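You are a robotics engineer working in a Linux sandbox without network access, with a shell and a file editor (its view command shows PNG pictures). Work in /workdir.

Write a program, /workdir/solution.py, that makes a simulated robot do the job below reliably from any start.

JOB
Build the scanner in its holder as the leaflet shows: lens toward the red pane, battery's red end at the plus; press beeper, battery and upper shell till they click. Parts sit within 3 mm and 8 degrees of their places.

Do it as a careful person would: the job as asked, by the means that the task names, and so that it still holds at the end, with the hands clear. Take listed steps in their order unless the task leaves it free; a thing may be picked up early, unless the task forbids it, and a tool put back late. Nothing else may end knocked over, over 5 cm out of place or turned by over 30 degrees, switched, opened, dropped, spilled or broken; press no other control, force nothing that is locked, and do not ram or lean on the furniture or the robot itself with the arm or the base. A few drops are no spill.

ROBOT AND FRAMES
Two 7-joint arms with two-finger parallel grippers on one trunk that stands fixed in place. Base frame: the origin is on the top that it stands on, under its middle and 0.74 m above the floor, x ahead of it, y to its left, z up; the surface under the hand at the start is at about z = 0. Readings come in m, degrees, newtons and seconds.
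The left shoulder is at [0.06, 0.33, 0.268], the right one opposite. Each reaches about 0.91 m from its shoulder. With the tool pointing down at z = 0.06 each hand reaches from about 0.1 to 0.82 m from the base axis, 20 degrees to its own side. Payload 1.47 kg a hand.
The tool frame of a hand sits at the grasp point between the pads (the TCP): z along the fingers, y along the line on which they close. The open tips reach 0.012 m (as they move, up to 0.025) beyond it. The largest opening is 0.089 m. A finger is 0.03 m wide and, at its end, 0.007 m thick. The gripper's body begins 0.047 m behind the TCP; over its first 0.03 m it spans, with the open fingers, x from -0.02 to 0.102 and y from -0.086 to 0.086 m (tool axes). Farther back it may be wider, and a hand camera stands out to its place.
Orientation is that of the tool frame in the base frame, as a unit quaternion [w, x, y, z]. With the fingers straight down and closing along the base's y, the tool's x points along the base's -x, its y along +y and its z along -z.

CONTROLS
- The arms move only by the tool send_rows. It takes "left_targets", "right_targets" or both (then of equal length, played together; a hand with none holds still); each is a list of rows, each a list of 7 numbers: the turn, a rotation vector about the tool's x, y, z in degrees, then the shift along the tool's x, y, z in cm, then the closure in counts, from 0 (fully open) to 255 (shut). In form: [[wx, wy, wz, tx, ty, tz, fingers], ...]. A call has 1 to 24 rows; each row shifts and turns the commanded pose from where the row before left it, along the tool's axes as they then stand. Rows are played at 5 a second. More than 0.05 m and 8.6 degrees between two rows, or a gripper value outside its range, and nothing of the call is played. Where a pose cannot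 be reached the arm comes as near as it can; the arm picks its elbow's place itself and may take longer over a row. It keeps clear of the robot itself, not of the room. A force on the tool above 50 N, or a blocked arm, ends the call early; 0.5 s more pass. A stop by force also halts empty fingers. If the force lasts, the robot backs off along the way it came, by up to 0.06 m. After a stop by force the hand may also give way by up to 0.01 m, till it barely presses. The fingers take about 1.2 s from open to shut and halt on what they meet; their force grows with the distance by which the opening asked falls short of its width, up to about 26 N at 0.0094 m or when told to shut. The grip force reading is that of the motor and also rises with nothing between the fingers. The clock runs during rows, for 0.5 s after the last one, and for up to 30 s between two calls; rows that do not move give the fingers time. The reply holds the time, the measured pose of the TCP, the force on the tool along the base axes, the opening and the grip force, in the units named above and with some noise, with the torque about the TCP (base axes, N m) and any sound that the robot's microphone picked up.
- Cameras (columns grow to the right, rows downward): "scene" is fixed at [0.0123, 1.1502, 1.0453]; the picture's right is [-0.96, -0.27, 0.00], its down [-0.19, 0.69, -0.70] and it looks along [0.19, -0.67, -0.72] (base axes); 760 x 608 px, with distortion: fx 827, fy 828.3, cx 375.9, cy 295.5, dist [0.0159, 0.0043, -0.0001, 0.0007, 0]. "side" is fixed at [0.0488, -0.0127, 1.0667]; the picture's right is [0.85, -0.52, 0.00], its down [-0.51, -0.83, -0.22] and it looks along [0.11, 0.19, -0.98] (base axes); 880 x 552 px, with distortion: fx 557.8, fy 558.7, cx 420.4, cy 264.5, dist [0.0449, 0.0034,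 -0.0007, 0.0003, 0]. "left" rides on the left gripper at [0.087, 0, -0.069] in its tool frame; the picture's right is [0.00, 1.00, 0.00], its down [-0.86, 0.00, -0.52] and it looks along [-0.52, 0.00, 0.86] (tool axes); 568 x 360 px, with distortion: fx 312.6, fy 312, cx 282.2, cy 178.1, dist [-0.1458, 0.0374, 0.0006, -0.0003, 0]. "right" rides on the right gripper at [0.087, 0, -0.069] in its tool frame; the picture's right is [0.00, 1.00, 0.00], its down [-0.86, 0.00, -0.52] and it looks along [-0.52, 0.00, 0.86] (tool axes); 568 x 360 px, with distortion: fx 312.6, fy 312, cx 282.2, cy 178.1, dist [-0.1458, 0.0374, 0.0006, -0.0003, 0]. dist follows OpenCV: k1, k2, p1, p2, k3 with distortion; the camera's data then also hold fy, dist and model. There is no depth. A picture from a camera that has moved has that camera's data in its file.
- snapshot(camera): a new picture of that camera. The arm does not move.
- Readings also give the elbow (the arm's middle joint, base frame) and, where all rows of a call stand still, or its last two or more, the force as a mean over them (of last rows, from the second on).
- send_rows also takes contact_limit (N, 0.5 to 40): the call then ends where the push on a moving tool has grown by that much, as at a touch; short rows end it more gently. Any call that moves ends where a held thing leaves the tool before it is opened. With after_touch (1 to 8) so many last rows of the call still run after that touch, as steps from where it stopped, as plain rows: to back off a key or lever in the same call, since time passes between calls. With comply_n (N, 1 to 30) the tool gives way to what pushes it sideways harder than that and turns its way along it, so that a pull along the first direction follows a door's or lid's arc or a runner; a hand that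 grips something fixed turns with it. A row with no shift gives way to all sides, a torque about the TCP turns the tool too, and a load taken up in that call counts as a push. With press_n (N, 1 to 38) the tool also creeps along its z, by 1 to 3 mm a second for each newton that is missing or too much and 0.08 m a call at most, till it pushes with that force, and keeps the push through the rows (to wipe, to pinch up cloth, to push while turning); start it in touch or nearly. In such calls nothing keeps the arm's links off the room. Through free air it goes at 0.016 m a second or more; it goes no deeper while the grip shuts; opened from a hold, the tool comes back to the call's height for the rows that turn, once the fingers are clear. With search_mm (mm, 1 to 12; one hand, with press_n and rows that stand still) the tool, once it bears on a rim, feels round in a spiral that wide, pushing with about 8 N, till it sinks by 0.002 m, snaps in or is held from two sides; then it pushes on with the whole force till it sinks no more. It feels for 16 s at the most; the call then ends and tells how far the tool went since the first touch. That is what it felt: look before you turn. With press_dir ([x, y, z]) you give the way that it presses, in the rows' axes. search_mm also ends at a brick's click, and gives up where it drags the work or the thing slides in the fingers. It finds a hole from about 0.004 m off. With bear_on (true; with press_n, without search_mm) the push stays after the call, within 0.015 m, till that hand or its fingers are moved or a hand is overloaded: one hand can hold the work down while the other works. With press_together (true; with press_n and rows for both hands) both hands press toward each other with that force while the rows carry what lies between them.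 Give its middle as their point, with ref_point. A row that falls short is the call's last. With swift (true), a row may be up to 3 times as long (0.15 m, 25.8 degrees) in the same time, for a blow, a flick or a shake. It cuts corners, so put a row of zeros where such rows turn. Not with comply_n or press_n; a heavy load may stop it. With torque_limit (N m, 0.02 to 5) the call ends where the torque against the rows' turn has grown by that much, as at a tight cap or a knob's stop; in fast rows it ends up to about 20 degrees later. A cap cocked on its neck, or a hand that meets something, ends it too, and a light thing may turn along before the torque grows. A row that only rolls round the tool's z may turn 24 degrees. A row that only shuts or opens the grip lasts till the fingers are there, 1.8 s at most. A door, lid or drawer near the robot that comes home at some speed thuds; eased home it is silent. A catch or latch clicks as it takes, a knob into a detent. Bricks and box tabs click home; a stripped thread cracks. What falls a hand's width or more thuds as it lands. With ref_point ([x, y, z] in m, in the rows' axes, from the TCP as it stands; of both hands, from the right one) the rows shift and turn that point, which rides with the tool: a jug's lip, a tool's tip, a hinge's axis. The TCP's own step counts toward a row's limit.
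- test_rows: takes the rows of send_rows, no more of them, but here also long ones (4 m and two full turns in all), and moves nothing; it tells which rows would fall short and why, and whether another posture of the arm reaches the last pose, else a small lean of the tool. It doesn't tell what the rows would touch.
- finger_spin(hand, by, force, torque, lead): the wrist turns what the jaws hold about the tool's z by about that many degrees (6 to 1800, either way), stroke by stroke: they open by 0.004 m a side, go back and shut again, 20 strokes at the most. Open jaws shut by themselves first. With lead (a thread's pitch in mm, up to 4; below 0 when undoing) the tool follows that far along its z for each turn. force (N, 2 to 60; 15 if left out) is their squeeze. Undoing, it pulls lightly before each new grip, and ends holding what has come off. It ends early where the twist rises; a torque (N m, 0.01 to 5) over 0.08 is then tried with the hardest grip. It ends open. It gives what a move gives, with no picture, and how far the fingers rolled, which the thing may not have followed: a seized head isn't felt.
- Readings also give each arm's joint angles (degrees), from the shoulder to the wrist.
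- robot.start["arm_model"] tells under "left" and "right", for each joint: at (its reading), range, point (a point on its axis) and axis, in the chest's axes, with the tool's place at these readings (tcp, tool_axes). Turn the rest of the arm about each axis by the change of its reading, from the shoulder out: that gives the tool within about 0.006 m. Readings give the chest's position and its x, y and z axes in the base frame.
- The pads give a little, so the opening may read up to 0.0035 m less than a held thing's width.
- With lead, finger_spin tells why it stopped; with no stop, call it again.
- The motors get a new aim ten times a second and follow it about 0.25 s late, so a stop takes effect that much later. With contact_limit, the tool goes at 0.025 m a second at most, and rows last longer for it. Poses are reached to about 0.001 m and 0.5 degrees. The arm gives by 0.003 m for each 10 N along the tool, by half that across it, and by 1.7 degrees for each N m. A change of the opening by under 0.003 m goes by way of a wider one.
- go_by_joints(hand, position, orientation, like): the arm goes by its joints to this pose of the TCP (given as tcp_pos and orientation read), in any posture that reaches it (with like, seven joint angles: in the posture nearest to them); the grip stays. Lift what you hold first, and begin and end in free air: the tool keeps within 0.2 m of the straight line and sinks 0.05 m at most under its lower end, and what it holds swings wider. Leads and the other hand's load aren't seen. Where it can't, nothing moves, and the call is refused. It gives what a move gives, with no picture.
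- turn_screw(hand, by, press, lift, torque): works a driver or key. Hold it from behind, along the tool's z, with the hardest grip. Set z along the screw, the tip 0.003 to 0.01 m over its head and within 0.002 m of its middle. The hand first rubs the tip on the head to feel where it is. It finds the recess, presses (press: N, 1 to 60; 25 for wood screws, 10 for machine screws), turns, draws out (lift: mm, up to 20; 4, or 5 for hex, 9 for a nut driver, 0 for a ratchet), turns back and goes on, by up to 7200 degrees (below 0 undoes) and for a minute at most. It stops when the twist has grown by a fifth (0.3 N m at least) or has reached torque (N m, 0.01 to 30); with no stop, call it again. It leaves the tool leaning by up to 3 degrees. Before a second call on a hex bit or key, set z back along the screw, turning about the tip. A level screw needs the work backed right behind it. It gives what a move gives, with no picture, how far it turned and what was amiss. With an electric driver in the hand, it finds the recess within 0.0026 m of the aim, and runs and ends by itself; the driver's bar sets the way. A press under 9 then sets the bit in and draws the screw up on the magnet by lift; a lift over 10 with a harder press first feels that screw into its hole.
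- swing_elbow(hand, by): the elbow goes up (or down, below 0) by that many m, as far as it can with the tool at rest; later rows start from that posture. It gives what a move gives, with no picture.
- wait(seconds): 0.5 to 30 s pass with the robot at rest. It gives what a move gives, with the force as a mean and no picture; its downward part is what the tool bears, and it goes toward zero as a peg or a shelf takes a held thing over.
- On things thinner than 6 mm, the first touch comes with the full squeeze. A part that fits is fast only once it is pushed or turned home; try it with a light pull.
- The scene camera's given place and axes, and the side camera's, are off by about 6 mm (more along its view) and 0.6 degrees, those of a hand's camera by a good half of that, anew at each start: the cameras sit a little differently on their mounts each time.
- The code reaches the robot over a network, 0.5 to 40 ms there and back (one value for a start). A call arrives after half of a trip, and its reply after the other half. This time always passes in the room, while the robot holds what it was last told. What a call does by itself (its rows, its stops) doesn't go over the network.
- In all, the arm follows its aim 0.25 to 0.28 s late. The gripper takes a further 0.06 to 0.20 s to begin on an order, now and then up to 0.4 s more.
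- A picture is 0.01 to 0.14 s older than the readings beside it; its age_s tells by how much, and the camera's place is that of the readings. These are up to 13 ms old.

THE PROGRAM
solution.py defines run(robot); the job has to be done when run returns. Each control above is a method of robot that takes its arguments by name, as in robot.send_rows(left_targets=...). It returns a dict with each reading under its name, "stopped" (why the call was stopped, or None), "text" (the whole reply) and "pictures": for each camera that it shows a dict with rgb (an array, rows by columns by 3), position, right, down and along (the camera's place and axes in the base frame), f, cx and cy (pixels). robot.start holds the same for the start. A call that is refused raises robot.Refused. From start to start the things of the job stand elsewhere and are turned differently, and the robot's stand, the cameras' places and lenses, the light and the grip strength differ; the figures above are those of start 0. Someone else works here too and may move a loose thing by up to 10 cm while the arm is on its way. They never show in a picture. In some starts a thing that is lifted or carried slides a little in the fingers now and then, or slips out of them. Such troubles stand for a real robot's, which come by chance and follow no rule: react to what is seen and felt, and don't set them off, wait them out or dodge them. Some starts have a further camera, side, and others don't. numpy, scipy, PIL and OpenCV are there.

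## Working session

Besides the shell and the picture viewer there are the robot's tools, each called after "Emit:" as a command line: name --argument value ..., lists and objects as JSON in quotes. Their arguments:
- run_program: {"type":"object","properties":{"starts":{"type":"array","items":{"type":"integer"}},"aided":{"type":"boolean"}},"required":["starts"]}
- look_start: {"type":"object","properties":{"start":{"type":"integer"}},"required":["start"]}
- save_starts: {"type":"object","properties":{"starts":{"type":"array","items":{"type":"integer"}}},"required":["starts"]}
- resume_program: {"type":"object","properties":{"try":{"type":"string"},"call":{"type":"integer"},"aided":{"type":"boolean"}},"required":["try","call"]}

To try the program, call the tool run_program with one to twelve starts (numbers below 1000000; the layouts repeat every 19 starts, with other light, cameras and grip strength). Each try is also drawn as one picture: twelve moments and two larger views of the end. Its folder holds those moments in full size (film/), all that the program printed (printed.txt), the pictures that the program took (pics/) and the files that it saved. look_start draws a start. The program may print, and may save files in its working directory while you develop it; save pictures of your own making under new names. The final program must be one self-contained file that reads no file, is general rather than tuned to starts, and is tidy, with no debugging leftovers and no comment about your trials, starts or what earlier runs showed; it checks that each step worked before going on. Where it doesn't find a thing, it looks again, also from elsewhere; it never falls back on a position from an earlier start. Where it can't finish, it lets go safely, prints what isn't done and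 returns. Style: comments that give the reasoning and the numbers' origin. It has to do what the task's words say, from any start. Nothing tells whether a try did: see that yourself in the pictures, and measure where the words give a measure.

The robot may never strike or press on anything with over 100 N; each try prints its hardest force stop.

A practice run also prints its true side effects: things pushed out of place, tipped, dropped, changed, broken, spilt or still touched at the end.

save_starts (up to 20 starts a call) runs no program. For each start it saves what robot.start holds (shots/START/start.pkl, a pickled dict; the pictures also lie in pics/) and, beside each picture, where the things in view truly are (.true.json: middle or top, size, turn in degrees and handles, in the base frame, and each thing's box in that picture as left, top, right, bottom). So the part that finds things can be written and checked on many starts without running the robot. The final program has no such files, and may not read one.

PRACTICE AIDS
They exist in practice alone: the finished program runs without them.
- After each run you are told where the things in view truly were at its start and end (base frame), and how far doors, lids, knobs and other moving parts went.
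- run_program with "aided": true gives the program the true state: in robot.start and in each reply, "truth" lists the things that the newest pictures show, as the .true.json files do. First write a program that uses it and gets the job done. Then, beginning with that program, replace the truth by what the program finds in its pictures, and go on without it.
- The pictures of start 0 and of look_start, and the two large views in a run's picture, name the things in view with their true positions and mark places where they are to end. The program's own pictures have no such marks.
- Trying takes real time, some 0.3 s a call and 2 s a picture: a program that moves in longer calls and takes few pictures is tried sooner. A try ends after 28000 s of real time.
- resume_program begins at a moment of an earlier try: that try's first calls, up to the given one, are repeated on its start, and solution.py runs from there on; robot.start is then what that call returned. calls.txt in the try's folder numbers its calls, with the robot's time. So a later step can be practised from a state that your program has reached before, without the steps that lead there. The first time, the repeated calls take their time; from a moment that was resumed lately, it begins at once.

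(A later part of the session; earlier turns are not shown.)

```bash
cd /workdir/src; cat s3_vis.py s4_table.py
```

```text
# -------------------------------------------------------------------------------------------------
# Seeing

# Each colour's log(R/G), log(B/G) and log brightness less the mat's, then their spreads. Taking
# them against the mat in the same picture cancels the camera's cast and exposure. The glossy
# board has a second entry for when it glares.
COLOURS = {
    "yellow": (0.43, -0.95, 0.25, 0.12, 0.3, 0.5), "orange": (0.78, -0.6, -0.15, 0.17, 0.3, 0.6),
    "white": (0.23, 0.0, 0.3, 0.09, 0.06, 0.5), "label": (0.26, 0.03, 0.45, 0.08, 0.06, 0.3),
    "steel": (0.25, 0.02, 0.35, 0.09, 0.07, 0.45), "paper": (0.26, -0.02, 0.4, 0.06, 0.05, 0.4),
    "wood": (0.37, -0.23, 0.0, 0.08, 0.09, 0.45), "blue": (-0.25, 0.5, -0.05, 0.25, 0.15, 0.5),
    "red": (1.1, 0.0, -0.35, 0.4, 0.2, 0.5), "plus": (0.8, 0.02, -0.15, 0.22, 0.12, 0.5),
    "ruby": (1.0, -0.2, -0.75, 0.25, 0.2, 0.5), "lime": (-0.05, -0.48, -0.3, 0.18, 0.17, 0.6),
    "green": [(-0.2, -0.29, -0.5, 0.22, 0.11, 0.45), (0.1, -0.13, -0.05, 0.08, 0.05, 0.35)],
    "shell": (0.23, 0.08, -0.7, 0.09, 0.06, 0.45), "black": (0.12, 0.02, -1.35, 0.18, 0.13, 0.5),
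    "metal": (0.18, 0.03, 0.0, 0.13, 0.07, 0.8), "gold": (0.42, -0.62, 0.0, 0.12, 0.2, 0.7)}
MAT_CHROMA = (-0.30, -0.06)  # the teal mat under a neutral camera


class Mount:
    """The correction of a hand camera's given place and axes, in the camera's own frame."""

    def __init__(self):
        self.fix = Pose()


class View:
    """One picture, with its camera's geometry; free marks the pixels that the robot does not cover."""

    def __init__(self, picture, mount):
        self.rgb, self.mount = np.asarray(picture["rgb"]), mount
        axes = np.array([picture["right"], picture["down"], picture["along"]], float).T
        self.given = Pose(Rotation.from_matrix(axes).as_matrix(), picture["position"])
        self.focal = np.array([picture["f"], picture.get("fy", picture["f"])], float)
        self.centre = np.array([picture["cx"], picture["cy"]], float)
        self.dist = np.array(picture.get("dist", np.zeros(5)), float)
        self.free = np.ones(self.rgb.shape[:2], bool)
        self.image = cv2.GaussianBlur(self.rgb.astype(np.float32), (0, 0), 0.6)
        self.hand = self.hues = self.matness = None

    @property
    def pose(self):
        return self.given * self.mount.fix

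    def from_hand(self):
        """The same picture with the tool frame in place of the base frame."""
        view = copy.copy(self)
        view.given = self.hand.inv() * self.given
        return view

    def project(self, points):
        q = self.pose.inv()(points)
        depth = np.maximum(q[..., 2], 1e-3)
        x, y = np.clip(q[..., 0] / depth, -2, 2), np.clip(q[..., 1] / depth, -2, 2)
        k1, k2, p1, p2, k3 = self.dist
        r = x * x + y * y
        g = 1 + r * (k1 + r * (k2 + r * k3))
        return self.centre + self.focal * np.stack([x * g + 2 * p1 * x * y + p2 * (r + 2 * x * x),
                                                    y * g + p1 * (r + 2 * y * y) + 2 * p2 * x * y], -1)

    def pixel_size(self, point):
        return np.linalg.norm(point - self.pose.t) / self.focal[0]

    def shows(self, points, border=4):
        u, v = np.moveaxis(np.round(self.project(points)).astype(int), -1, 0)
        h, w = self.free.shape
        ok = (u >= border) & (u < w - border) & (v >= border) & (v < h - border)
        return ok & self.free[np.clip(v, 0, h - 1), np.clip(u, 0, w - 1)]

    def cover(self, corners):
        """Mask out what a convex body hides."""
        hull = cv2.convexHull(np.round(self.project(corners)).astype(np.int32))
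        hidden = np.zeros(self.free.shape, np.uint8)
        cv2.polylines(cv2.fillConvexPoly(hidden, hull, 1), [hull], True, 1, 4)
        self.free &= hidden == 0

    def cover_ball(self, middle, radius):
        toward = np.subtract(middle, self.pose.t)
        distance = np.linalg.norm(toward)
        if toward @ self.pose.R[:, 2] > 0.3 * distance and distance > 1.2 * radius:
            across = unit(np.cross(toward, self.pose.R[:, 0]))
            rim = apply(spin(unit(toward), np.arange(0.0, 360, 20)), across)
            self.cover(middle + rim * radius / np.sqrt(1 - (radius / distance) ** 2))

    def measure_mat(self):
        """Express all pixels against the mat, and rate how much each is like the mat around it."""
        r, g, b = np.moveaxis(np.log(self.image + 6), -1, 0)
        hues = np.dstack([r - g, b - g, np.log(self.image.mean(2) + 6)])
        mat = np.r_[MAT_CHROMA, 4.6]
        for width in (0.15, 0.1, 0.07):
            weight = np.exp(-0.5 * (((hues - mat) / (width, width, 1)) ** 2).sum(2)) * self.free + 1e-9
            mat = np.average(hues.reshape(-1, 3), 0, weight.ravel())
        self.hues = (hues - mat).astype(np.float32)
        # Sheen and shade change the mat slowly across the picture.
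        weight = weight.astype(np.float32)[..., None]
        local = cv2.blur(self.hues * weight, (61, 61)) / (cv2.blur(weight, (61, 61))[..., None] + 0.02)
        self.matness = np.exp(-0.5 * (((self.hues - local) / np.float32((0.08, 0.06, 0.45))) ** 2).sum(2))

    def likeness(self, colours, points):
        """For each colour, from 0 to 1, how much a grid of points looks like it rather than the mat."""
        if self.hues is None:
            self.measure_mat()
        where, seen = self.project(points).astype(np.float32), self.shows(points, 1)
        hues, matness = (cv2.remap(a, where, None, cv2.INTER_LINEAR) for a in (self.hues, self.matness))
        maps = {}
        for name in colours:
            like = sum(np.exp(-0.5 * (((hues - c[:3]) / c[3:]) ** 2).sum(2)) for c in np.atleast_2d(COLOURS[name]))
            maps[name] = np.where(seen, like / (like + matness + 0.03), UNSEEN).astype(np.float32)
        return maps

    def edge_lines(self, points, along):
        """Where edge points fall in the picture, and the unit normals of their edges there."""
        uv = self.project(points)
        tangent = unit(self.project(points + 0.2 * MM * along) - uv)
        return uv, np.c_[-tangent[:, 1], tangent[:, 0]]

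    def find_edges(self, uv, normal, reach):
        """Along each normal, the offset (px) of the best colour step within reach, and its contrast."""
        steps = np.arange(-np.ceil(reach) - 1.5, np.ceil(reach) + 1.6, 0.5)
        profile = 0
        for side in (-1, 0, 1):
            where = (uv + side * normal[:, ::-1] * (1, -1))[:, None] + steps[:, None] * normal[:, None]
            profile = profile + cv2.remap(self.image, where.astype(np.float32), None, cv2.INTER_CUBIC,
                                          borderMode=cv2.BORDER_REPLICATE) / 3
        slope = np.linalg.norm(profile[:, 2:] - profile[:, :-2], axis=2)
        left, mid, right = slope[:, :-2], slope[:, 1:-1], slope[:, 2:]
        offsets = steps[2:-2]
        merit = np.where((mid >= left) & (mid > right), mid * np.exp(-(offsets / reach) ** 2), 0)
        rows, best = np.arange(len(uv)), merit.argmax(1)
        a, b, c = left[rows, best], mid[rows, best], right[rows, best]
        offset = offsets[best] + 0.25 * np.clip((a - c) / np.minimum(a - 2 * b + c, -1e-6), -1, 1)
        # Steps count against the local brightness, since the dark shells have faint edges.
        contrast = b / (profile[rows, best + 2].mean(1) + 25) * (merit[rows, best] > 0)
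        return offset, contrast


UNSEEN = 0.3  # the likeness of a hidden pixel: it speaks neither for a thing nor much against it
FULL_CONTRAST = 0.12
# How far a pose may be off before a fit: mm along, then degrees about the base's axes.
FLAT = (20, 20, 1e-3, 1e-3, 1e-3, 20)
LEVEL = (20, 20, 1.5, 1e-3, 1e-3, 20)


def refine(shape, pose, views, loose=FLAT, reaches=(4, 2.5, 1.5, 1.5), others=(), calibrate=False):
    """Fit a shape's edges to the views; returns the pose and the share of its edges that fit.

    Each round looks so many pixels far for edges. With calibrate the camera's mount is fitted too.
    """
    start, mount = pose, views[0].mount
    prior = np.r_[np.array(loose[:3]) * MM, np.radians(loose[3:])]
    prior = np.r_[prior, np.r_[5 * MM, 5 * MM, 8 * MM, np.radians([0.6] * 3)] if calibrate else [1e-9] * 6]
    share = 0.0
    for reach in reaches:
        found = []
        for view in views:
            keep = shape.visible(pose, view, others)
            if len(keep):
                uv, normal = view.edge_lines(pose(shape.points[keep]), shape.along[keep] @ pose.R.T)
                offset, contrast = view.find_edges(uv, normal, reach)
                found.append((view, shape.points[keep], uv + offset[:, None] * normal, normal,
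                              np.clip(contrast / FULL_CONTRAST, 0, 1)))
        if not found:
            return pose, 0.0
        for _ in range(3):
            J, miss, weight = [], [], []
            for view, local, target, normal, strength in found:
                P, cam = pose(local), view.pose
                uv = view.project(P)
                g = np.stack([dot(view.project(P + 1e-5 * e) - uv, normal) / 1e-5 for e in np.eye(3)], 1)
                J.append(np.c_[g, np.cross(P - pose.t, g), -g @ cam.R, -np.cross(P - cam.t, g) @ cam.R])
                miss.append(dot(target - uv, normal))
                weight.append(strength ** 2)
            J, miss, weight = np.vstack(J), np.concatenate(miss), np.concatenate(weight)
            share = float(np.mean(np.sqrt(weight) * np.exp(-(miss / 1.2) ** 2)))
            weight = weight / (1 + (miss / (0.35 * reach)) ** 2)
            off = np.r_[pose.t - start.t, Rotation.from_matrix(pose.R @ start.R.T).as_rotvec(),
                        mount.fix.t, Rotation.from_matrix(mount.fix.R).as_rotvec()]
            off[6:] *= calibrate
            A = J * prior
            step = prior * np.linalg.solve(A.T @ (A * weight[:, None]) + np.eye(12),
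                                           A.T @ (weight * miss) - off / prior)
            pose = Pose(Rotation.from_rotvec(step[3:6]).as_matrix() @ pose.R, pose.t + step[:3])
            if calibrate:
                mount.fix = mount.fix * Pose(Rotation.from_rotvec(step[9:]).as_matrix(), step[6:9])
    return pose, share


class Finder:
    """Finds one shape, lying one way up, by its colours and then by its edges."""

    def __init__(self, shape, rest=Pose(), turns=(0, 360)):
        self.shape, self.turns = shape, turns
        coloured = rest(np.vstack([p.corners for p in shape.prisms if p.colour]))
        low, high = coloured.min(0), coloured.max(0)
        self.rest = rest.shifted(-np.r_[(low + high)[:2] / 2, low[2]])
        self.size, self.height = np.linalg.norm((high - low)[:2]), high[2] - low[2]
        self.breadth = np.sqrt(np.sort(high - low)[1:].prod())
        self.pitch = max(self.size / 40, 0.8 * MM)

    def spots(self, view, region):
        """Places where a patch of the shape's size has its colours and the surroundings have not, and how clearly."""
        pitch = max(self.breadth / 8, 2 * MM)
        xy = grid(np.arange(*region[:2], pitch), np.arange(*region[2:], pitch))
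        points = np.dstack([xy, np.full(xy.shape[:2], self.height / 2)])
        like = np.max(list(view.likeness(self.shape.colours, points).values()), 0)
        inner, outer = (cv2.GaussianBlur(like, (0, 0), k * self.breadth / pitch) for k in (0.3, 0.8))
        peak = np.where(inner > UNSEEN + 0.02, inner - outer, 0)
        found = (peak >= cv2.dilate(peak, np.ones((7, 7)))) & (peak > 0.08)
        return points[found], peak[found]

    def match(self, view, spot, level, yaws, slack, pitch):
        """The best (score, spot, yaw) within slack of a spot. The score is the likeness of the shape's
        patches to their colours, less that of a halo round the shape."""
        half, play = int((0.55 * self.size + 0.6 * self.height) / pitch) + 4, int(slack / pitch) + 1
        steps = np.arange(-half - play, half + play + 1) * pitch
        points = np.dstack([spot + grid(steps, steps), np.full((len(steps),) * 2, level + self.height / 2)])
        maps = view.likeness(self.shape.colours, points)
        anything = np.max(list(maps.values()), 0)
        rays, best = points[play:-play, play:-play].reshape(-1, 3) - view.pose.t, (-np.inf, spot, 0.0)
        for yaw in yaws:
            pose = Pose.flat(*spot, level, yaw) * self.rest
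            met, colour = self.shape.paint(pose.inv()(view.pose.t), rays @ pose.R)
            met, colour = met.reshape(2 * half + 1, -1), colour.reshape(2 * half + 1, -1)
            halo = np.float32((cv2.dilate(np.uint8(met), np.ones((7, 7))) > 0) & ~met)
            score = -cv2.matchTemplate(anything, halo, cv2.TM_CCORR) / (halo.sum() + 1e-6)
            patches = {name: np.float32(colour == name) for name in maps}
            # Weighing by the root of the area lets small marks tell one end of a thing from the other.
            total = sum(np.sqrt(patch.sum()) for patch in patches.values())
            for name, patch in patches.items():
                score += cv2.matchTemplate(maps[name], patch, cv2.TM_CCORR) / (np.sqrt(patch.sum()) * total + 1e-6)
            _, top, _, cell = cv2.minMaxLoc(score)
            if top > best[0]:
                best = top, spot + (np.array(cell) - play) * pitch, yaw
        return best

    def examine(self, view, spot, level, others):
        """(colour score, edge share, pose) of the shape near a spot, standing on that level."""
        yaws = np.arange(*self.turns, 15.0)
        score, spot, yaw = self.match(view, spot, level, yaws, 0.35 * self.size + 0.004, 1.6 * self.pitch)
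        for step in (6.0, 2.0) if score > 0.05 else ():
            yaws = yaw + np.array([-step, 0, step])
            score, spot, yaw = self.match(view, spot, level, yaws, 3 * self.pitch, self.pitch)
        pose = Pose.flat(*spot, level, yaw) * self.rest
        if score < 0.1:
            return score, 0.0, pose
        reach = np.clip(1.5 * self.pitch / view.pixel_size(pose.t), 2.5, 10)
        pose, share = refine(self.shape, pose, [view], FLAT, (reach, max(reach / 2, 2), 1.5), others)
        return score, share, pose


TABLE = (-0.05, 0.66, -0.56, 0.74)  # x and y range in which things are looked for
WALL = 0.72  # x of the wall behind the table
# A sighting's merit is its colour score plus its share of fitting edges. The right thing gets 1.1
# to 1.8, a wrong one mostly less than 1.
SURE, LIKELY = 1.5, 0.9


class Relief:
    """The heights of things over the table in cells of 1 mm, widened by a margin (mm)."""

    CORNER = np.array([-0.3, -0.9])

    def __init__(self, things, margin):
        heights = np.zeros((1900, 1200), np.float32)
        solids = [pose(solid.corners) for shape, pose in things for solid in shape.solids]
        for corners in sorted(solids, key=lambda c: c[:, 2].max()):
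            cells, half = self.cells(corners), len(corners) // 2
            upright = abs(cells[half:] - cells[:half]).max() <= 1
            cv2.fillPoly(heights, [cells[half:] if upright else cv2.convexHull(cells)], corners[:, 2].max())
        self.heights = cv2.dilate(heights, cv2.getStructuringElement(cv2.MORPH_ELLIPSE, (2 * margin + 1,) * 2))

    def cells(self, points):
        return np.clip(np.round((points[..., :2] - self.CORNER) / MM), 0, (1199, 1899)).astype(np.int32)

    def room(self, points):
        """How far each point is, sideways, from the nearest thing."""
        cells = self.cells(points)
        return cv2.distanceTransform(np.uint8(self.heights == 0), cv2.DIST_L2, 5)[cells[..., 1], cells[..., 0]] * MM

    def gap(self, points):
        """How far the lowest of these points is above what lies under it."""
        cells = self.cells(points)
        return (points[..., 2] - self.heights[cells[..., 1], cells[..., 0]]).min()


class Table:
    """Where things are, as far as the pictures have shown."""

    def __init__(self):
        self.places = {}

    def others(self, but=None, near=None):
        return [(shape, pose) for shape, pose in self.places.items() if shape is not but
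                and (near is None or np.linalg.norm(pose(shape.corners) - near, axis=1).min() < 0.1)]

    def floor(self, spot):
        """The height of what a loose thing at this spot stands on."""
        for shape, top in ((HOLDER, PLATE_TOP), (RACK, RACK_TOP)):
            if shape in self.places and inside(self.places[shape].inv()([(*spot[:2], 0)]), shape.prisms[0].v)[0]:
                return top * MM
        return 0.0

    def distance(self, points):
        """How far points are from the leaflet and from the wall behind the table."""
        if LEAFLET not in self.places:
            # Until it is found, it may stand anywhere in the far half of the table.
            gap = np.maximum(0.38 - points[..., 0], points[..., 2] - LEAFLET_HEIGHT * MM)
        else:
            x, y, z = np.moveaxis(self.places[LEAFLET].inv()(points), -1, 0)
            slope = np.radians(LEAFLET_SLOPE)
            across = np.maximum(z * np.cos(slope) - y * np.sin(slope), z - LEAFLET_HEIGHT * MM)
            beside = abs(x) - LEAFLET_WIDTH * MM / 2
            gap = np.where((across > 0) & (beside > 0), np.hypot(across, beside), np.maximum(across, beside))
        return np.minimum(gap, WALL - points[..., 0])

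    def explains(self, view, points, but):
        """Which of the points show a known thing in this view, give or take 4 mm."""
        rays = (points[:, None] + np.c_[circle(0, 0, 4 * MM, 4), np.zeros(4)]).reshape(-1, 3) - view.pose.t
        met = np.zeros(len(rays), bool)
        for shape, pose in self.others():
            if shape not in but and len(rays):
                met |= shape.paint(pose.inv()(view.pose.t), rays @ pose.R)[0]
        return met.reshape(-1, 4).any(1)

    def sight(self, finders, views, on=()):
        """The best (merit, pose) of a thing in the views, apart from where known things are.

        on: known things on which it may lie.
        """
        shape, leads = finders[0].shape, []
        for view in views:
            for finder in finders:
                points, peaks = finder.spots(view, TABLE)
                new = ~self.explains(view, points, (shape, *on))
                leads += [(peak, finder, view, point[:2]) for point, peak in zip(points[new], peaks[new])]
        best = 0.0, None
        for _, finder, view, spot in sorted(leads, key=lambda lead: -lead[0])[:25 * len(finders)]:
            score, share, pose = finder.examine(view, spot, self.floor(spot) if on else 0.0, ())
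            middle = pose(shape.corners.mean(0))[None]
            on_table = inside(pose.t[None], rect(*TABLE))[0]
            if score + share > best[0] and on_table and not self.explains(view, middle, (shape, *on))[0]:
                best = max(best, (score + self.agreement(shape, pose, views), pose), key=lambda found: found[0])
            if best[0] > SURE:
                break
        return best

    def sight_leaflet(self, views):
        """Like sight. No one picture need show both its ends, so it is slid along till all agree."""
        merit, pose = self.sight([Finder(LEAFLET, turns=(-135, -44))], views)  # it faces the robot
        if pose is not None:
            pose = max((pose * at(x, 0) for x in range(-120, 121, 10)), key=lambda p: self.agreement(LEAFLET, p, views))
            pose = refine(LEAFLET, pose, views, FLAT, (12, 8, 5))[0]
        return merit, pose

    def agreement(self, shape, pose, views):
        """The share of a thing's edges that fit, over all views that should show it. A look-alike at
        another depth fails in the other views, and so does a thing of which little shows at all."""
        others, count, fitting = self.others(shape, pose.t), 0, 0.0
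        for view in views:
            shown = len(shape.visible(pose, view, others))
            seen, share = refine(shape, pose, [view], FLAT, (6, 4, 2, 1.5), others)
            count, fitting = count + shown, fitting + shown * share * (seen.gap(pose)[0] < 0.02)
        return fitting / max(count, 0.25 * len(shape.points))

    def track(self, shape, expected, view):
        """(edge share, pose) of a thing seen from close by, at or near its expected pose.

        Edges alone keep hold of things that mirror or are partly out of view; the colours catch a
        thing that is shifted or faces another way.
        """
        finder, others = Finder(shape, Pose(expected.R)), self.others(shape, expected.t)
        pose, share = refine(shape, expected, [view], FLAT, (6, 4, 2.5, 1.5), others)
        *spot, level = pose.t - spin(UP, (pose * finder.rest.inv()).yaw) @ finder.rest.t
        score = finder.match(view, np.array(spot), level, [(pose * finder.rest.inv()).yaw], 0, finder.pitch)[0]
        score2, share2, pose2 = finder.examine(view, np.array(spot), level, others)
        note(f"      track {score:.2f}/{share:.2f} {sp(pose)} | {score2:.2f}/{share2:.2f} {sp(pose2)}")
        # Colours cannot place a thing to a few mm, so they only count between poses that differ by more.
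        differs = np.greater(pose.gap(pose2), (8 * MM, 30)).any()
        better = share2 + differs * (score2 - score) > share + 0.03 and share2 > share - 0.1
        return (share2, pose2) if better else (share, pose)
```

```bash
cd /workdir/src; cat s5_kin.py s6_arm.py
```

```text
# -------------------------------------------------------------------------------------------------
# The arms

class Kinematics:
    """Forward and inverse kinematics of one arm, from the robot's own arm model."""

    def __init__(self, model, chest, chest_axes):
        frame = np.array(chest_axes, float).T
        self.at = np.array(model["at"], float)
        self.low, self.high = np.array(model["range"], float).T
        self.points = np.array(model["point"], float) @ frame.T + chest
        self.axes = unit(np.array(model["axis"], float) @ frame.T)
        self.tcp = frame @ np.array(model["tcp"], float) + chest
        self.tool = Rotation.from_matrix(frame @ np.array(model["tool_axes"], float).T).as_matrix()
        self.shoulder = self.points[0]

    def links(self, q):
        """The motion (R, t) of each link away from the model's posture, for a stack of postures."""
        turns = spin(self.axes, np.asarray(q, float) - self.at)
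        R, t, out = np.eye(3), np.zeros(3), []
        for j in range(7):
            turn = turns[..., j, :, :]
            t = t + apply(R, self.points[j] - apply(turn, self.points[j]))
            R = R @ turn
            out.append((R, t))
        return out

    def forward(self, q):
        R, t = self.links(q)[6]
        return apply(R, self.tcp) + t, R @ self.tool

    def inverse(self, p, R, step=5.0):
        """Postures within the joint ranges that reach a pose, one family member per step of joint 7.

        With joint 7 given, the wrist's middle is known. Its distance from the shoulder gives the
        elbow's angle, and the elbow's swing follows from axes 5 and 6 being square to each other.
        """
        a, S, E, W0 = self.axes, self.shoulder, self.points[3], self.points[4]
        q7 = np.arange(self.low[6], self.high[6] + 1e-6, step)
        back = spin(a[6], self.at[6] - q7)
        G = R @ self.tool.T @ back
        W = p + apply(R @ self.tool.T, apply(back, W0 - self.points[6]) + self.points[6] - self.tcp)
        upper, fore = S - E, W0 - E
        lu, lf = np.linalg.norm(upper), np.linalg.norm(fore)
        cosine = (lu ** 2 + lf ** 2 - dot(W - S, W - S)) / (2 * lu * lf)
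        now = angle_about(a[3], upper, fore)
        d4 = np.sign(now) * np.degrees(np.arccos(np.clip(cosine, -1, 1))) - now
        R4 = spin(a[3], d4)
        u, v = unit(apply(R4, fore) - upper), unit(W - S)
        n = unit(np.cross(u, v))
        R0 = spin(n, angle_about(n, u, v))
        f, a6 = apply(R0 @ R4, a[4]), apply(G, a[5])
        C = dot(f, v) * dot(a6, v)
        A, B = dot(f, a6) - C, dot(np.cross(v, f), a6)
        ratio = -C / np.maximum(np.hypot(A, B), 1e-9)
        valid = (abs(cosine) < 1) & (abs(ratio) < 1)
        found = []
        for swing in (1, -1):
            R3 = spin(v, np.degrees(np.arctan2(B, A) + swing * np.arccos(np.clip(ratio, -1, 1)))) @ R0
            rest = np.swapaxes(R3 @ R4, 1, 2) @ G
            d5 = angle_about(a[4], a[5], apply(rest, a[5]))
            d6 = angle_about(a[5], a[4], apply(spin(a[4], -d5) @ rest, a[4]))
            a3 = apply(R3, a[2])
            for sign in (1, -1):
                d2 = sign * np.degrees(np.arccos(np.clip(dot(a[0], a3), -1, 1))) - self.at[1]
                R2 = spin(a[1], d2)
                d1 = angle_about(a[0], apply(R2, a[2]), a3)
                d3 = angle_about(a[2], a[1], apply(np.swapaxes(spin(a[0], d1) @ R2, 1, 2) @ R3, a[1]))
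                q = self.at + np.stack([d1, d2, d3, d4, d5, d6, q7 - self.at[6]], 1)
                middle = (self.low + self.high) / 2
                q = middle + wrap(q - middle)
                found.append(q[valid & np.all((q >= self.low) & (q <= self.high), 1)])
        return np.vstack(found)


FINGERS_DOWN = np.diag([-1.0, 1.0, -1.0])
# The gripper, measured: its opening (mm) at each closure, and how far the tips then reach beyond
# the TCP, from touching the table.
COUNTS = (250, 225, 210, 190, 170, 150, 100, 0)
OPENINGS = (1.7, 10.4, 15.9, 22.7, 29.8, 36.8, 54.0, 88.8)
TIP_REACH = (24.7, 25.0, 25.2, 25.3, 25.1, 24.6, 22.5, 12.5)
OPEN, SHUT = 0.0888, 255
TRAVEL_HEIGHT = 0.125  # of the TCP: a held part then clears the finished scanner by 4 cm
BENDS = (0.008, 0.033)  # the heights at which the way out from a grip bends
# Balls that wrap the gripper: x, y, z in the tool frame and radius. The last three stand for the
# camera, its bracket and the box opposite it.
HAND_BALLS = np.array([(0, 0, -0.20, 0.042), (0, 0, -0.155, 0.042), (0, 0.02, -0.11, 0.04),
                       (0, -0.02, -0.11, 0.04), (0, 0.03, -0.07, 0.026), (0, -0.03, -0.07, 0.026),
                       (0.09, 0, -0.078, 0.024), (0.058, 0, -0.11, 0.02), (-0.052, 0, -0.11, 0.028)])
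# The same for the robot's own stand at the base origin: foot, bracket and the pole that leans back.
STAND_BALLS = np.array([(0, 0, 0.02, 0.045), (0, 0, 0.06, 0.04)]
                       + [(x, 0, 0.095, 0.028) for x in (0.035, 0, -0.04, -0.07)]
                       + [(-0.01 - 0.2 * (z - 0.1), 0, z, 0.018) for z in np.arange(0.13, 0.9, 0.03)])
STILL = np.zeros(6)


class Dropped(Failed):
    """The held part has left the fingers."""


def tip_reach(width):
    return float(np.interp(width / MM, OPENINGS, TIP_REACH)) * MM


def hand_pose(position, heading, lean=0.0):
    """Fingers down with the camera's side toward heading; lean swings the camera up and over."""
    return Pose(spin(UP, heading - 180) @ spin([0, 1, 0], lean) @ FINGERS_DOWN, position)


def backed_off(hand, height):
    """The hand so much higher on its way out: straight up out of a slot, then a little back along
    the fingers, which keeps a leaning hand off what it leans away from, then straight up again."""
    return hand.shifted(np.r_[-hand.R[:2, 2] * (np.clip(height, *BENDS) - BENDS[0]), height])


def above(hand):
    return backed_off(hand, TRAVEL_HEIGHT - hand.t[2])


def finger_boxes(width):
    """(low, high) corners, in the tool frame, of boxes that wrap both fingers: pad, rib and linkage."""
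    tip = tip_reach(width) / MM
    spans = [(15.5, 0, 7.5, 0, 45), (15, 0, 14, 15, 50), (20, 2, 24, 32, 70), (20, 10, 50, 47, 70)]
    return [(np.array([(-x, y0, tip - z1), (x, y1, tip - z0)]) * MM + (0, width / 2, 0)) * (1, side, 1)
            for x, y0, y1, z0, z1 in spans for side in (1, -1)]


def box_points(box, counts):
    return np.stack(np.meshgrid(*map(np.linspace, *box, counts)), -1).reshape(-1, 3)


def hand_gap(relief, pose, width):
    """How far fingers and gripper stay above the things on the table."""
    fingers = np.vstack([box_points(box, (17, 6, 8)) for box in finger_boxes(width)])
    bottoms = [pose(ball[:3]) + ball[3] * np.c_[circle(0, 0, 0.6, 8), np.full(8, -1.0)] for ball in HAND_BALLS]
    return relief.gap(np.vstack([pose(fingers), *bottoms]))


class Arm:
    """One arm. rest is its posture while the other works; load is the part in its fingers."""

    def __init__(self, cell, name):
        start = cell.reading
        self.cell, self.name, self.mount = cell, name, Mount()
        self.kin = kin = Kinematics(start["arm_model"][name], np.array(start["chest position"]), start["chest axes"])
        self.side = np.sign(kin.shoulder[1])
        self.closure, self.rest, self.load = 0, self.q, None
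        self.barred = []  # poses that looked reachable but are not
        self.hand_in_camera = View(start["pictures"][name], self.mount).given.inv() * self.pose
        S, E, W, a = kin.shoulder, kin.points[3], kin.points[4], kin.axes
        upper, fore = unit(kin.points[2] - S), a[4] * np.sign(a[4] @ (E - W))
        # (link, middle, radius) of the balls that wrap the arm, sized from the pictures:
        # 0-5 column and shoulder, 6-10 upper arm and elbow, 11-14 forearm, 15-17 wrist.
        self.balls = [(0, S - UP * d, 0.05) for d in (0.06, 0.11, 0.16, 0.207)]
        self.balls += [(0, S + a[1] * d, 0.055) for d in (-0.045, 0.045)]
        self.balls += [(1, S + upper * d, 0.05) for d in (0.08, 0.15, 0.22)]
        self.balls += [(2, E + a[3] * d, 0.055) for d in (-0.04, 0.04)]
        self.balls += [(4, W + fore * d, 0.05) for d in (0.28, 0.21, 0.14, 0.07)]
        self.balls += [(5, W + a[5] * d, 0.045) for d in (-0.025, 0.025)]
        self.balls += [(6, kin.tcp - kin.tool[:, 2] * 0.25, 0.045)]

    def read(self, what):
        return self.cell.reading[f"{self.name}_{what}"]

    @property
    def q(self):
        return np.array(self.read("joint angles"), float)

    @property
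    def pose(self):
        w, x, y, z = self.read("orientation")
        return Pose(Rotation.from_quat([x, y, z, w]).as_matrix(), self.read("tcp_pos"))

    @property
    def width(self):
        return self.read("width")

    @property
    def other(self):
        return next(arm for arm in self.cell.arms if arm is not self)

    # Planning

    def body(self, q, width=OPEN):
        """Middles and radii of the balls round arm (0-17), hand (18-26) and fingers (27-32)."""
        links = self.kin.links(q)
        arm = [apply(links[k][0], c) + links[k][1] for k, c, _ in self.balls]
        fingers = [(0, s * (width / 2 + out), z, r) for s in (1, -1)
                   for out, z, r in ((0.017, -0.04, 0.024), (0, -0.005, 0.018), (0, 0.017, 0.018))]
        hand = np.vstack([HAND_BALLS, fingers])
        R, t = links[6]
        tool = [apply(R, self.kin.tool @ c + self.kin.tcp) + t for c in hand[:, :3]]
        return np.stack(arm + tool, -2), np.r_[[r for _, _, r in self.balls], hand[:, 3]]

    def clearance(self, q, width):
        """The least gap to the room, the stand, the resting other arm and itself, for each posture."""
        c, r = self.body(q, width)
        other, other_radii = self.other.body(self.other.rest)

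        def gap(own, middles, radii):
            return np.linalg.norm(c[:, own, None] - middles, axis=-1) - r[own, None] - radii

        # The robot refuses to come nearer to itself than 38 mm (other arm) and 24 mm (own column) by
        # these balls, as test_rows shows; to the camera and the fingers it allows a little less.
        moving, wrist, hand = slice(6, None), slice(15, None), slice(18, None)
        spared = np.r_[np.zeros(24), np.full(3, 0.018), np.full(6, 0.008)]
        gaps = [gap(moving, other, other_radii + 0.038) + spared[moving, None],
                gap(moving, STAND_BALLS[:, :3], STAND_BALLS[:, 3]),
                gap(wrist, c[:, None, :8], r[:8] + 0.024) + spared[wrist, None],
                gap(hand, c[:, None, 11:13], r[11:13]),
                c[:, 6:18, 2] - r[6:18] - 0.03,
                c[:, 18:27, 2] - r[18:27] - 0.004,
                self.cell.table.distance(c[:, moving]) - r[moving]]
        return np.min([g.reshape(len(c), -1).min(1) for g in gaps], 0)

    def strain(self, q):
        """How poor a posture is for straight moves: near a joint's end, or near a singular one."""
        spare = np.minimum(q - self.kin.low, self.kin.high - q)
        cost = (np.clip(1 - spare / (30, 30, 30, 14, 20, 20, 30), 0, 1) ** 2).sum(1) * 6
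        cost += 6 * np.clip(1 - abs(q[:, 5]) / 28, 0, 1) ** 2 + 3 * np.clip(1 - q[:, 3] / 45, 0, 1) ** 2
        return cost + (q[:, 2] / 70) ** 2  # a swung elbow is kept for places that need it

    def postures(self, pose, width):
        """The clear postures for a pose and their costs."""
        q = self.kin.inverse(pose.t, pose.R)
        q = q[(abs(q[:, 2]) < 120) & (q[:, 5] > 10)]
        if not len(q):
            return q, np.zeros(0)
        room = self.clearance(q, width)
        cost = self.strain(q) + 2 * np.clip(1 - room / 0.03, 0, 1) ** 2
        return q[room > 0.004], cost[room > 0.004]

    def plan(self, poses, width=OPEN):
        """The cost and the first posture of the best way through poses that follow each other closely."""
        q, cost = self.postures(poses[-1], width)
        for pose in poses[-2::-1]:
            if len(q):
                before, own = self.postures(pose, width)
                jump = abs(before[:, None] - q).max(2)
                q, cost = before, own + np.where(jump < 50, cost + (jump / 50) ** 2, np.inf).min(1)
        barred = any(np.less(poses[-1].gap(pose), (0.015, 8)).all() for pose in self.barred)
        if barred or not np.isfinite(cost).any():
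            return np.inf, None
        return cost.min() / len(poses), q[cost.argmin()]

    def is_clear(self, a, b):
        """Whether the straight way between two postures keeps off everything."""
        q = np.linspace(a, b, int(abs(b - a).max() / 4) + 3)
        room, height = self.clearance(q, self.width), self.kin.forward(q)[0][:, 2]
        # Ends that are tight themselves may be left and reached as tightly.
        inward = np.minimum(np.linalg.norm(q - a, axis=1), np.linalg.norm(q - b, axis=1))
        need = np.minimum(min(room[0], room[-1]) - 0.003 + inward * 0.0005, 0.02)
        return bool(np.all(room >= need) and height.min() >= min(height[0], height[-1], TRAVEL_HEIGHT) - 0.012)

    def route(self, goal):
        """Postures that lead to the goal: straight if that is clear, else by random detours."""
        start = self.q
        if self.is_clear(start, goal):
            return [goal]
        spread = np.maximum(abs(goal - start) * 0.3, (25, 20, 15, 25, 20, 25, 30))
        vias = (start + goal) / 2 + self.cell.random.normal(size=(400, 7)) * spread
        vias = vias[np.all((vias > self.kin.low + 5) & (vias < self.kin.high - 5), 1)]
        vias = vias[(self.clearance(vias, self.width) > 0.03) & (self.kin.forward(vias)[0][:, 2] > TRAVEL_HEIGHT)]
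        vias = sorted(vias, key=lambda v: np.linalg.norm(v - start) + np.linalg.norm(v - goal))
        outward, inward = [], []
        for via in vias[:150]:
            out, back = self.is_clear(start, via), self.is_clear(via, goal)
            if out and back:
                return [via, goal]
            outward += [via] * out
            inward += [via] * back
        for a in outward[:12]:
            for b in inward[:12]:
                if self.is_clear(a, b):
                    return [a, b, goal]
        raise Failed(f"the {self.name} arm finds no clear way")

    # Moving

    def call(self, control, **arguments):
        """Send a control; returns why it stopped early, if it did."""
        stopped = self.cell.call(control, **arguments)["stopped"] or ""
        if self.load and "left the tool" in stopped:
            self.cell.call("wait", seconds=1.5)  # the fingers close if they really are empty
        if self.load and self.width < 2.5 * MM:
            part, self.load, self.cell.lost_at = self.load.part, None, self.pose.t
            raise Dropped(f"the {part.name} slipped out of the fingers")
        return stopped

    def go_by_joints(self, q, pose=None):
        """One joint move, split where the tool would swing wide, so the robot takes it as planned."""
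        way = self.kin.forward(np.linspace(self.q, q, 9))[0]
        if np.linalg.norm(way - np.linspace(way[0], way[-1], 9), axis=1).max() > 0.15:
            self.go_by_joints((self.q + q) / 2)
            return self.go_by_joints(q, pose)
        pose = pose or Pose(*self.kin.forward(q)[::-1])
        x, y, z, w = Rotation.from_matrix(pose.R).as_quat()
        try:
            self.call("go_by_joints", hand=self.name, position=pose.t.tolist(), orientation=[w, x, y, z],
                      like=q.tolist())
        except self.cell.robot.Refused as refusal:
            note("      REFUSED", self.q, q, str(refusal)[:150])
            # Rows can trace the same way; only the elbow is then left to the robot.
            for p, R in zip(*self.kin.forward(np.linspace(self.q, q, int(abs(q - self.q).max() / 25) + 2)[1:-1])):
                self.move(Pose(R, p), step=0.04, settle=0)
            self.move(pose, step=0.04)
        if self.pose.gap(pose)[0] > 0.01:
            raise Failed(f"the {self.name} arm was stopped on its way")

    def travel(self, pose, q=None):
        """Go to a pose in free air, with the other arm out of the way."""
        if q is None:
            q = self.plan([pose], self.width)[1]
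        if q is None:
            raise Failed(f"the {self.name} arm cannot get there")
        self.other.park()
        self.rise()
        for via in self.route(q)[:-1]:
            self.go_by_joints(via)
        self.go_by_joints(q, pose)

    def park(self):
        if not self.is_parked():
            self.rise()
            for via in self.route(self.rest):
                self.go_by_joints(via)
            self.rest = self.q

    def is_parked(self):
        return abs(self.q - self.rest).max() < 10

    def rise(self, height=TRAVEL_HEIGHT):
        climb = height - self.pose.t[2]
        if climb > 0.01:
            bends = [backed_off(self.pose, h) for h in BENDS if h < climb]
            self.move(backed_off(self.pose, climb), by=bends, settle=0)

    def targets(self, rows):
        return {self.name + "_targets": [[*map(float, row), self.closure] for row in rows]}

    def send(self, rows, **options):
        return self.call("send_rows", **self.targets(rows), **options)

    def check_way(self, target):
        """Ask the robot about the way down to a target, since its own limits are known only roughly."""
        rows = self.rows_through([backed_off(target, h) for h in BENDS[::-1]] + [target], 0.012)
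        answer = self.cell.robot.test_rows(**self.targets(rows))["text"]
        if "fall short" in answer:
            self.barred.append(target)
            note("      BARRED", answer)
            raise Failed(f"the {self.name} arm cannot reach down there")

    def rows_to(self, start, target, step, most=23):
        """Equal rows along the straight way between two poses."""
        distance, angle = start.gap(target)
        count = int(np.clip(np.ceil(max(distance / step, angle / 7)), 1, most))
        turn = Rotation.from_matrix(start.R.T @ target.R).as_rotvec() / count
        shift = start.R.T @ (target.t - start.t) / count
        return [np.r_[np.degrees(turn), 100 * Rotation.from_rotvec(-k * turn).apply(shift)] for k in range(count)]

    def rows_through(self, poses, step):
        return [row for a, b in zip([self.pose, *poses], poses) for row in self.rows_to(a, b, step, 18)]

    def move(self, target, step=0.025, settle=1, by=()):
        """A straight move in free air, or one by way of some near poses; settle adds still rows so
        that the arm has arrived on return."""
        for _ in range(3):
            stopped = self.send(self.rows_through([*by, target], step) + [STILL] * settle)
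            # Leaving a part that was only pressed can count as losing it, which ends the call.
            if "left the tool" not in stopped:
                break
            by = ()
        if self.pose.gap(target)[0] > 0.01:
            raise Failed(f"the {self.name} arm was stopped on its way")

    def align(self, target):
        """Move, then correct once: the joints' friction leaves up to 1 mm after each move."""
        self.move(target)
        if self.pose.gap(target)[0] > 0.6 * MM:
            self.move(Pose(target.R, (self.pose.t + target.t) / 2))

    def feel(self, target, limit, step=0.0015):
        """Move gently toward a target; tells whether something stopped the hand by that force."""
        return "force" in self.send(self.rows_to(self.pose, target, step), contact_limit=limit)

    def push(self, force):
        """Push straight down till that force is met. The arm gives by 0.3 mm a newton on the way."""
        return self.feel(self.pose.raised(-(4 + 0.35 * force) * MM), force, step=0.001 if force > 14 else 0.0015)

    def set_fingers(self, closure):
        self.closure = int(round(closure))
        self.send([STILL] * 2)

    def open_to(self, width):
        self.load = None
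        self.set_fingers(np.interp(width / MM, OPENINGS, COUNTS))

    def look(self):
        """A picture from the hand's camera, with the robot itself masked out."""
        view = View(self.cell.call("snapshot", camera=self.name)["pictures"][self.name], self.mount)
        view.hand = view.given * self.hand_in_camera
        for box in finger_boxes(self.width):
            view.cover(view.hand(box_points(box, (2, 2, 2))))
        balls = [STAND_BALLS] + [np.c_[arm.body(arm.q)][:18 if arm is self else None] for arm in self.cell.arms]
        for *middle, radius in np.vstack(balls):
            view.cover_ball(middle, radius + 0.004)
        return view


class Cell:
    """The robot with its newest readings, and its table."""

    def __init__(self, robot):
        self.robot, self.reading, self.clicks = robot, dict(robot.start), 0
        self.lost_at = None  # where a part last left the fingers
        self.random = np.random.default_rng(0)
        self.table = Table()
        self.arms = [Arm(self, "left"), Arm(self, "right")]
        # The flanges that hold stand and arms to the table, and the plugs behind the arms.
        fixed = [Prism(circle(0, 0, 50), 0, 15)]
        for x, y, _ in (arm.kin.shoulder / MM for arm in self.arms):
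            fixed += [Prism(circle(x, y, 64), 0, 15), block(x - 115, x, y - 30, y + 30, 0, 65, None)]
        self.table.places[Shape(fixed, spacing=50)] = Pose()

    def call(self, control, **arguments):
        reply = getattr(self.robot, control)(**arguments)
        self.reading.update(reply)
        self.clicks += any("heard" in line and ("snap" in line or "click" in line) for line in reply["text"].split("\n"))
        return reply
```

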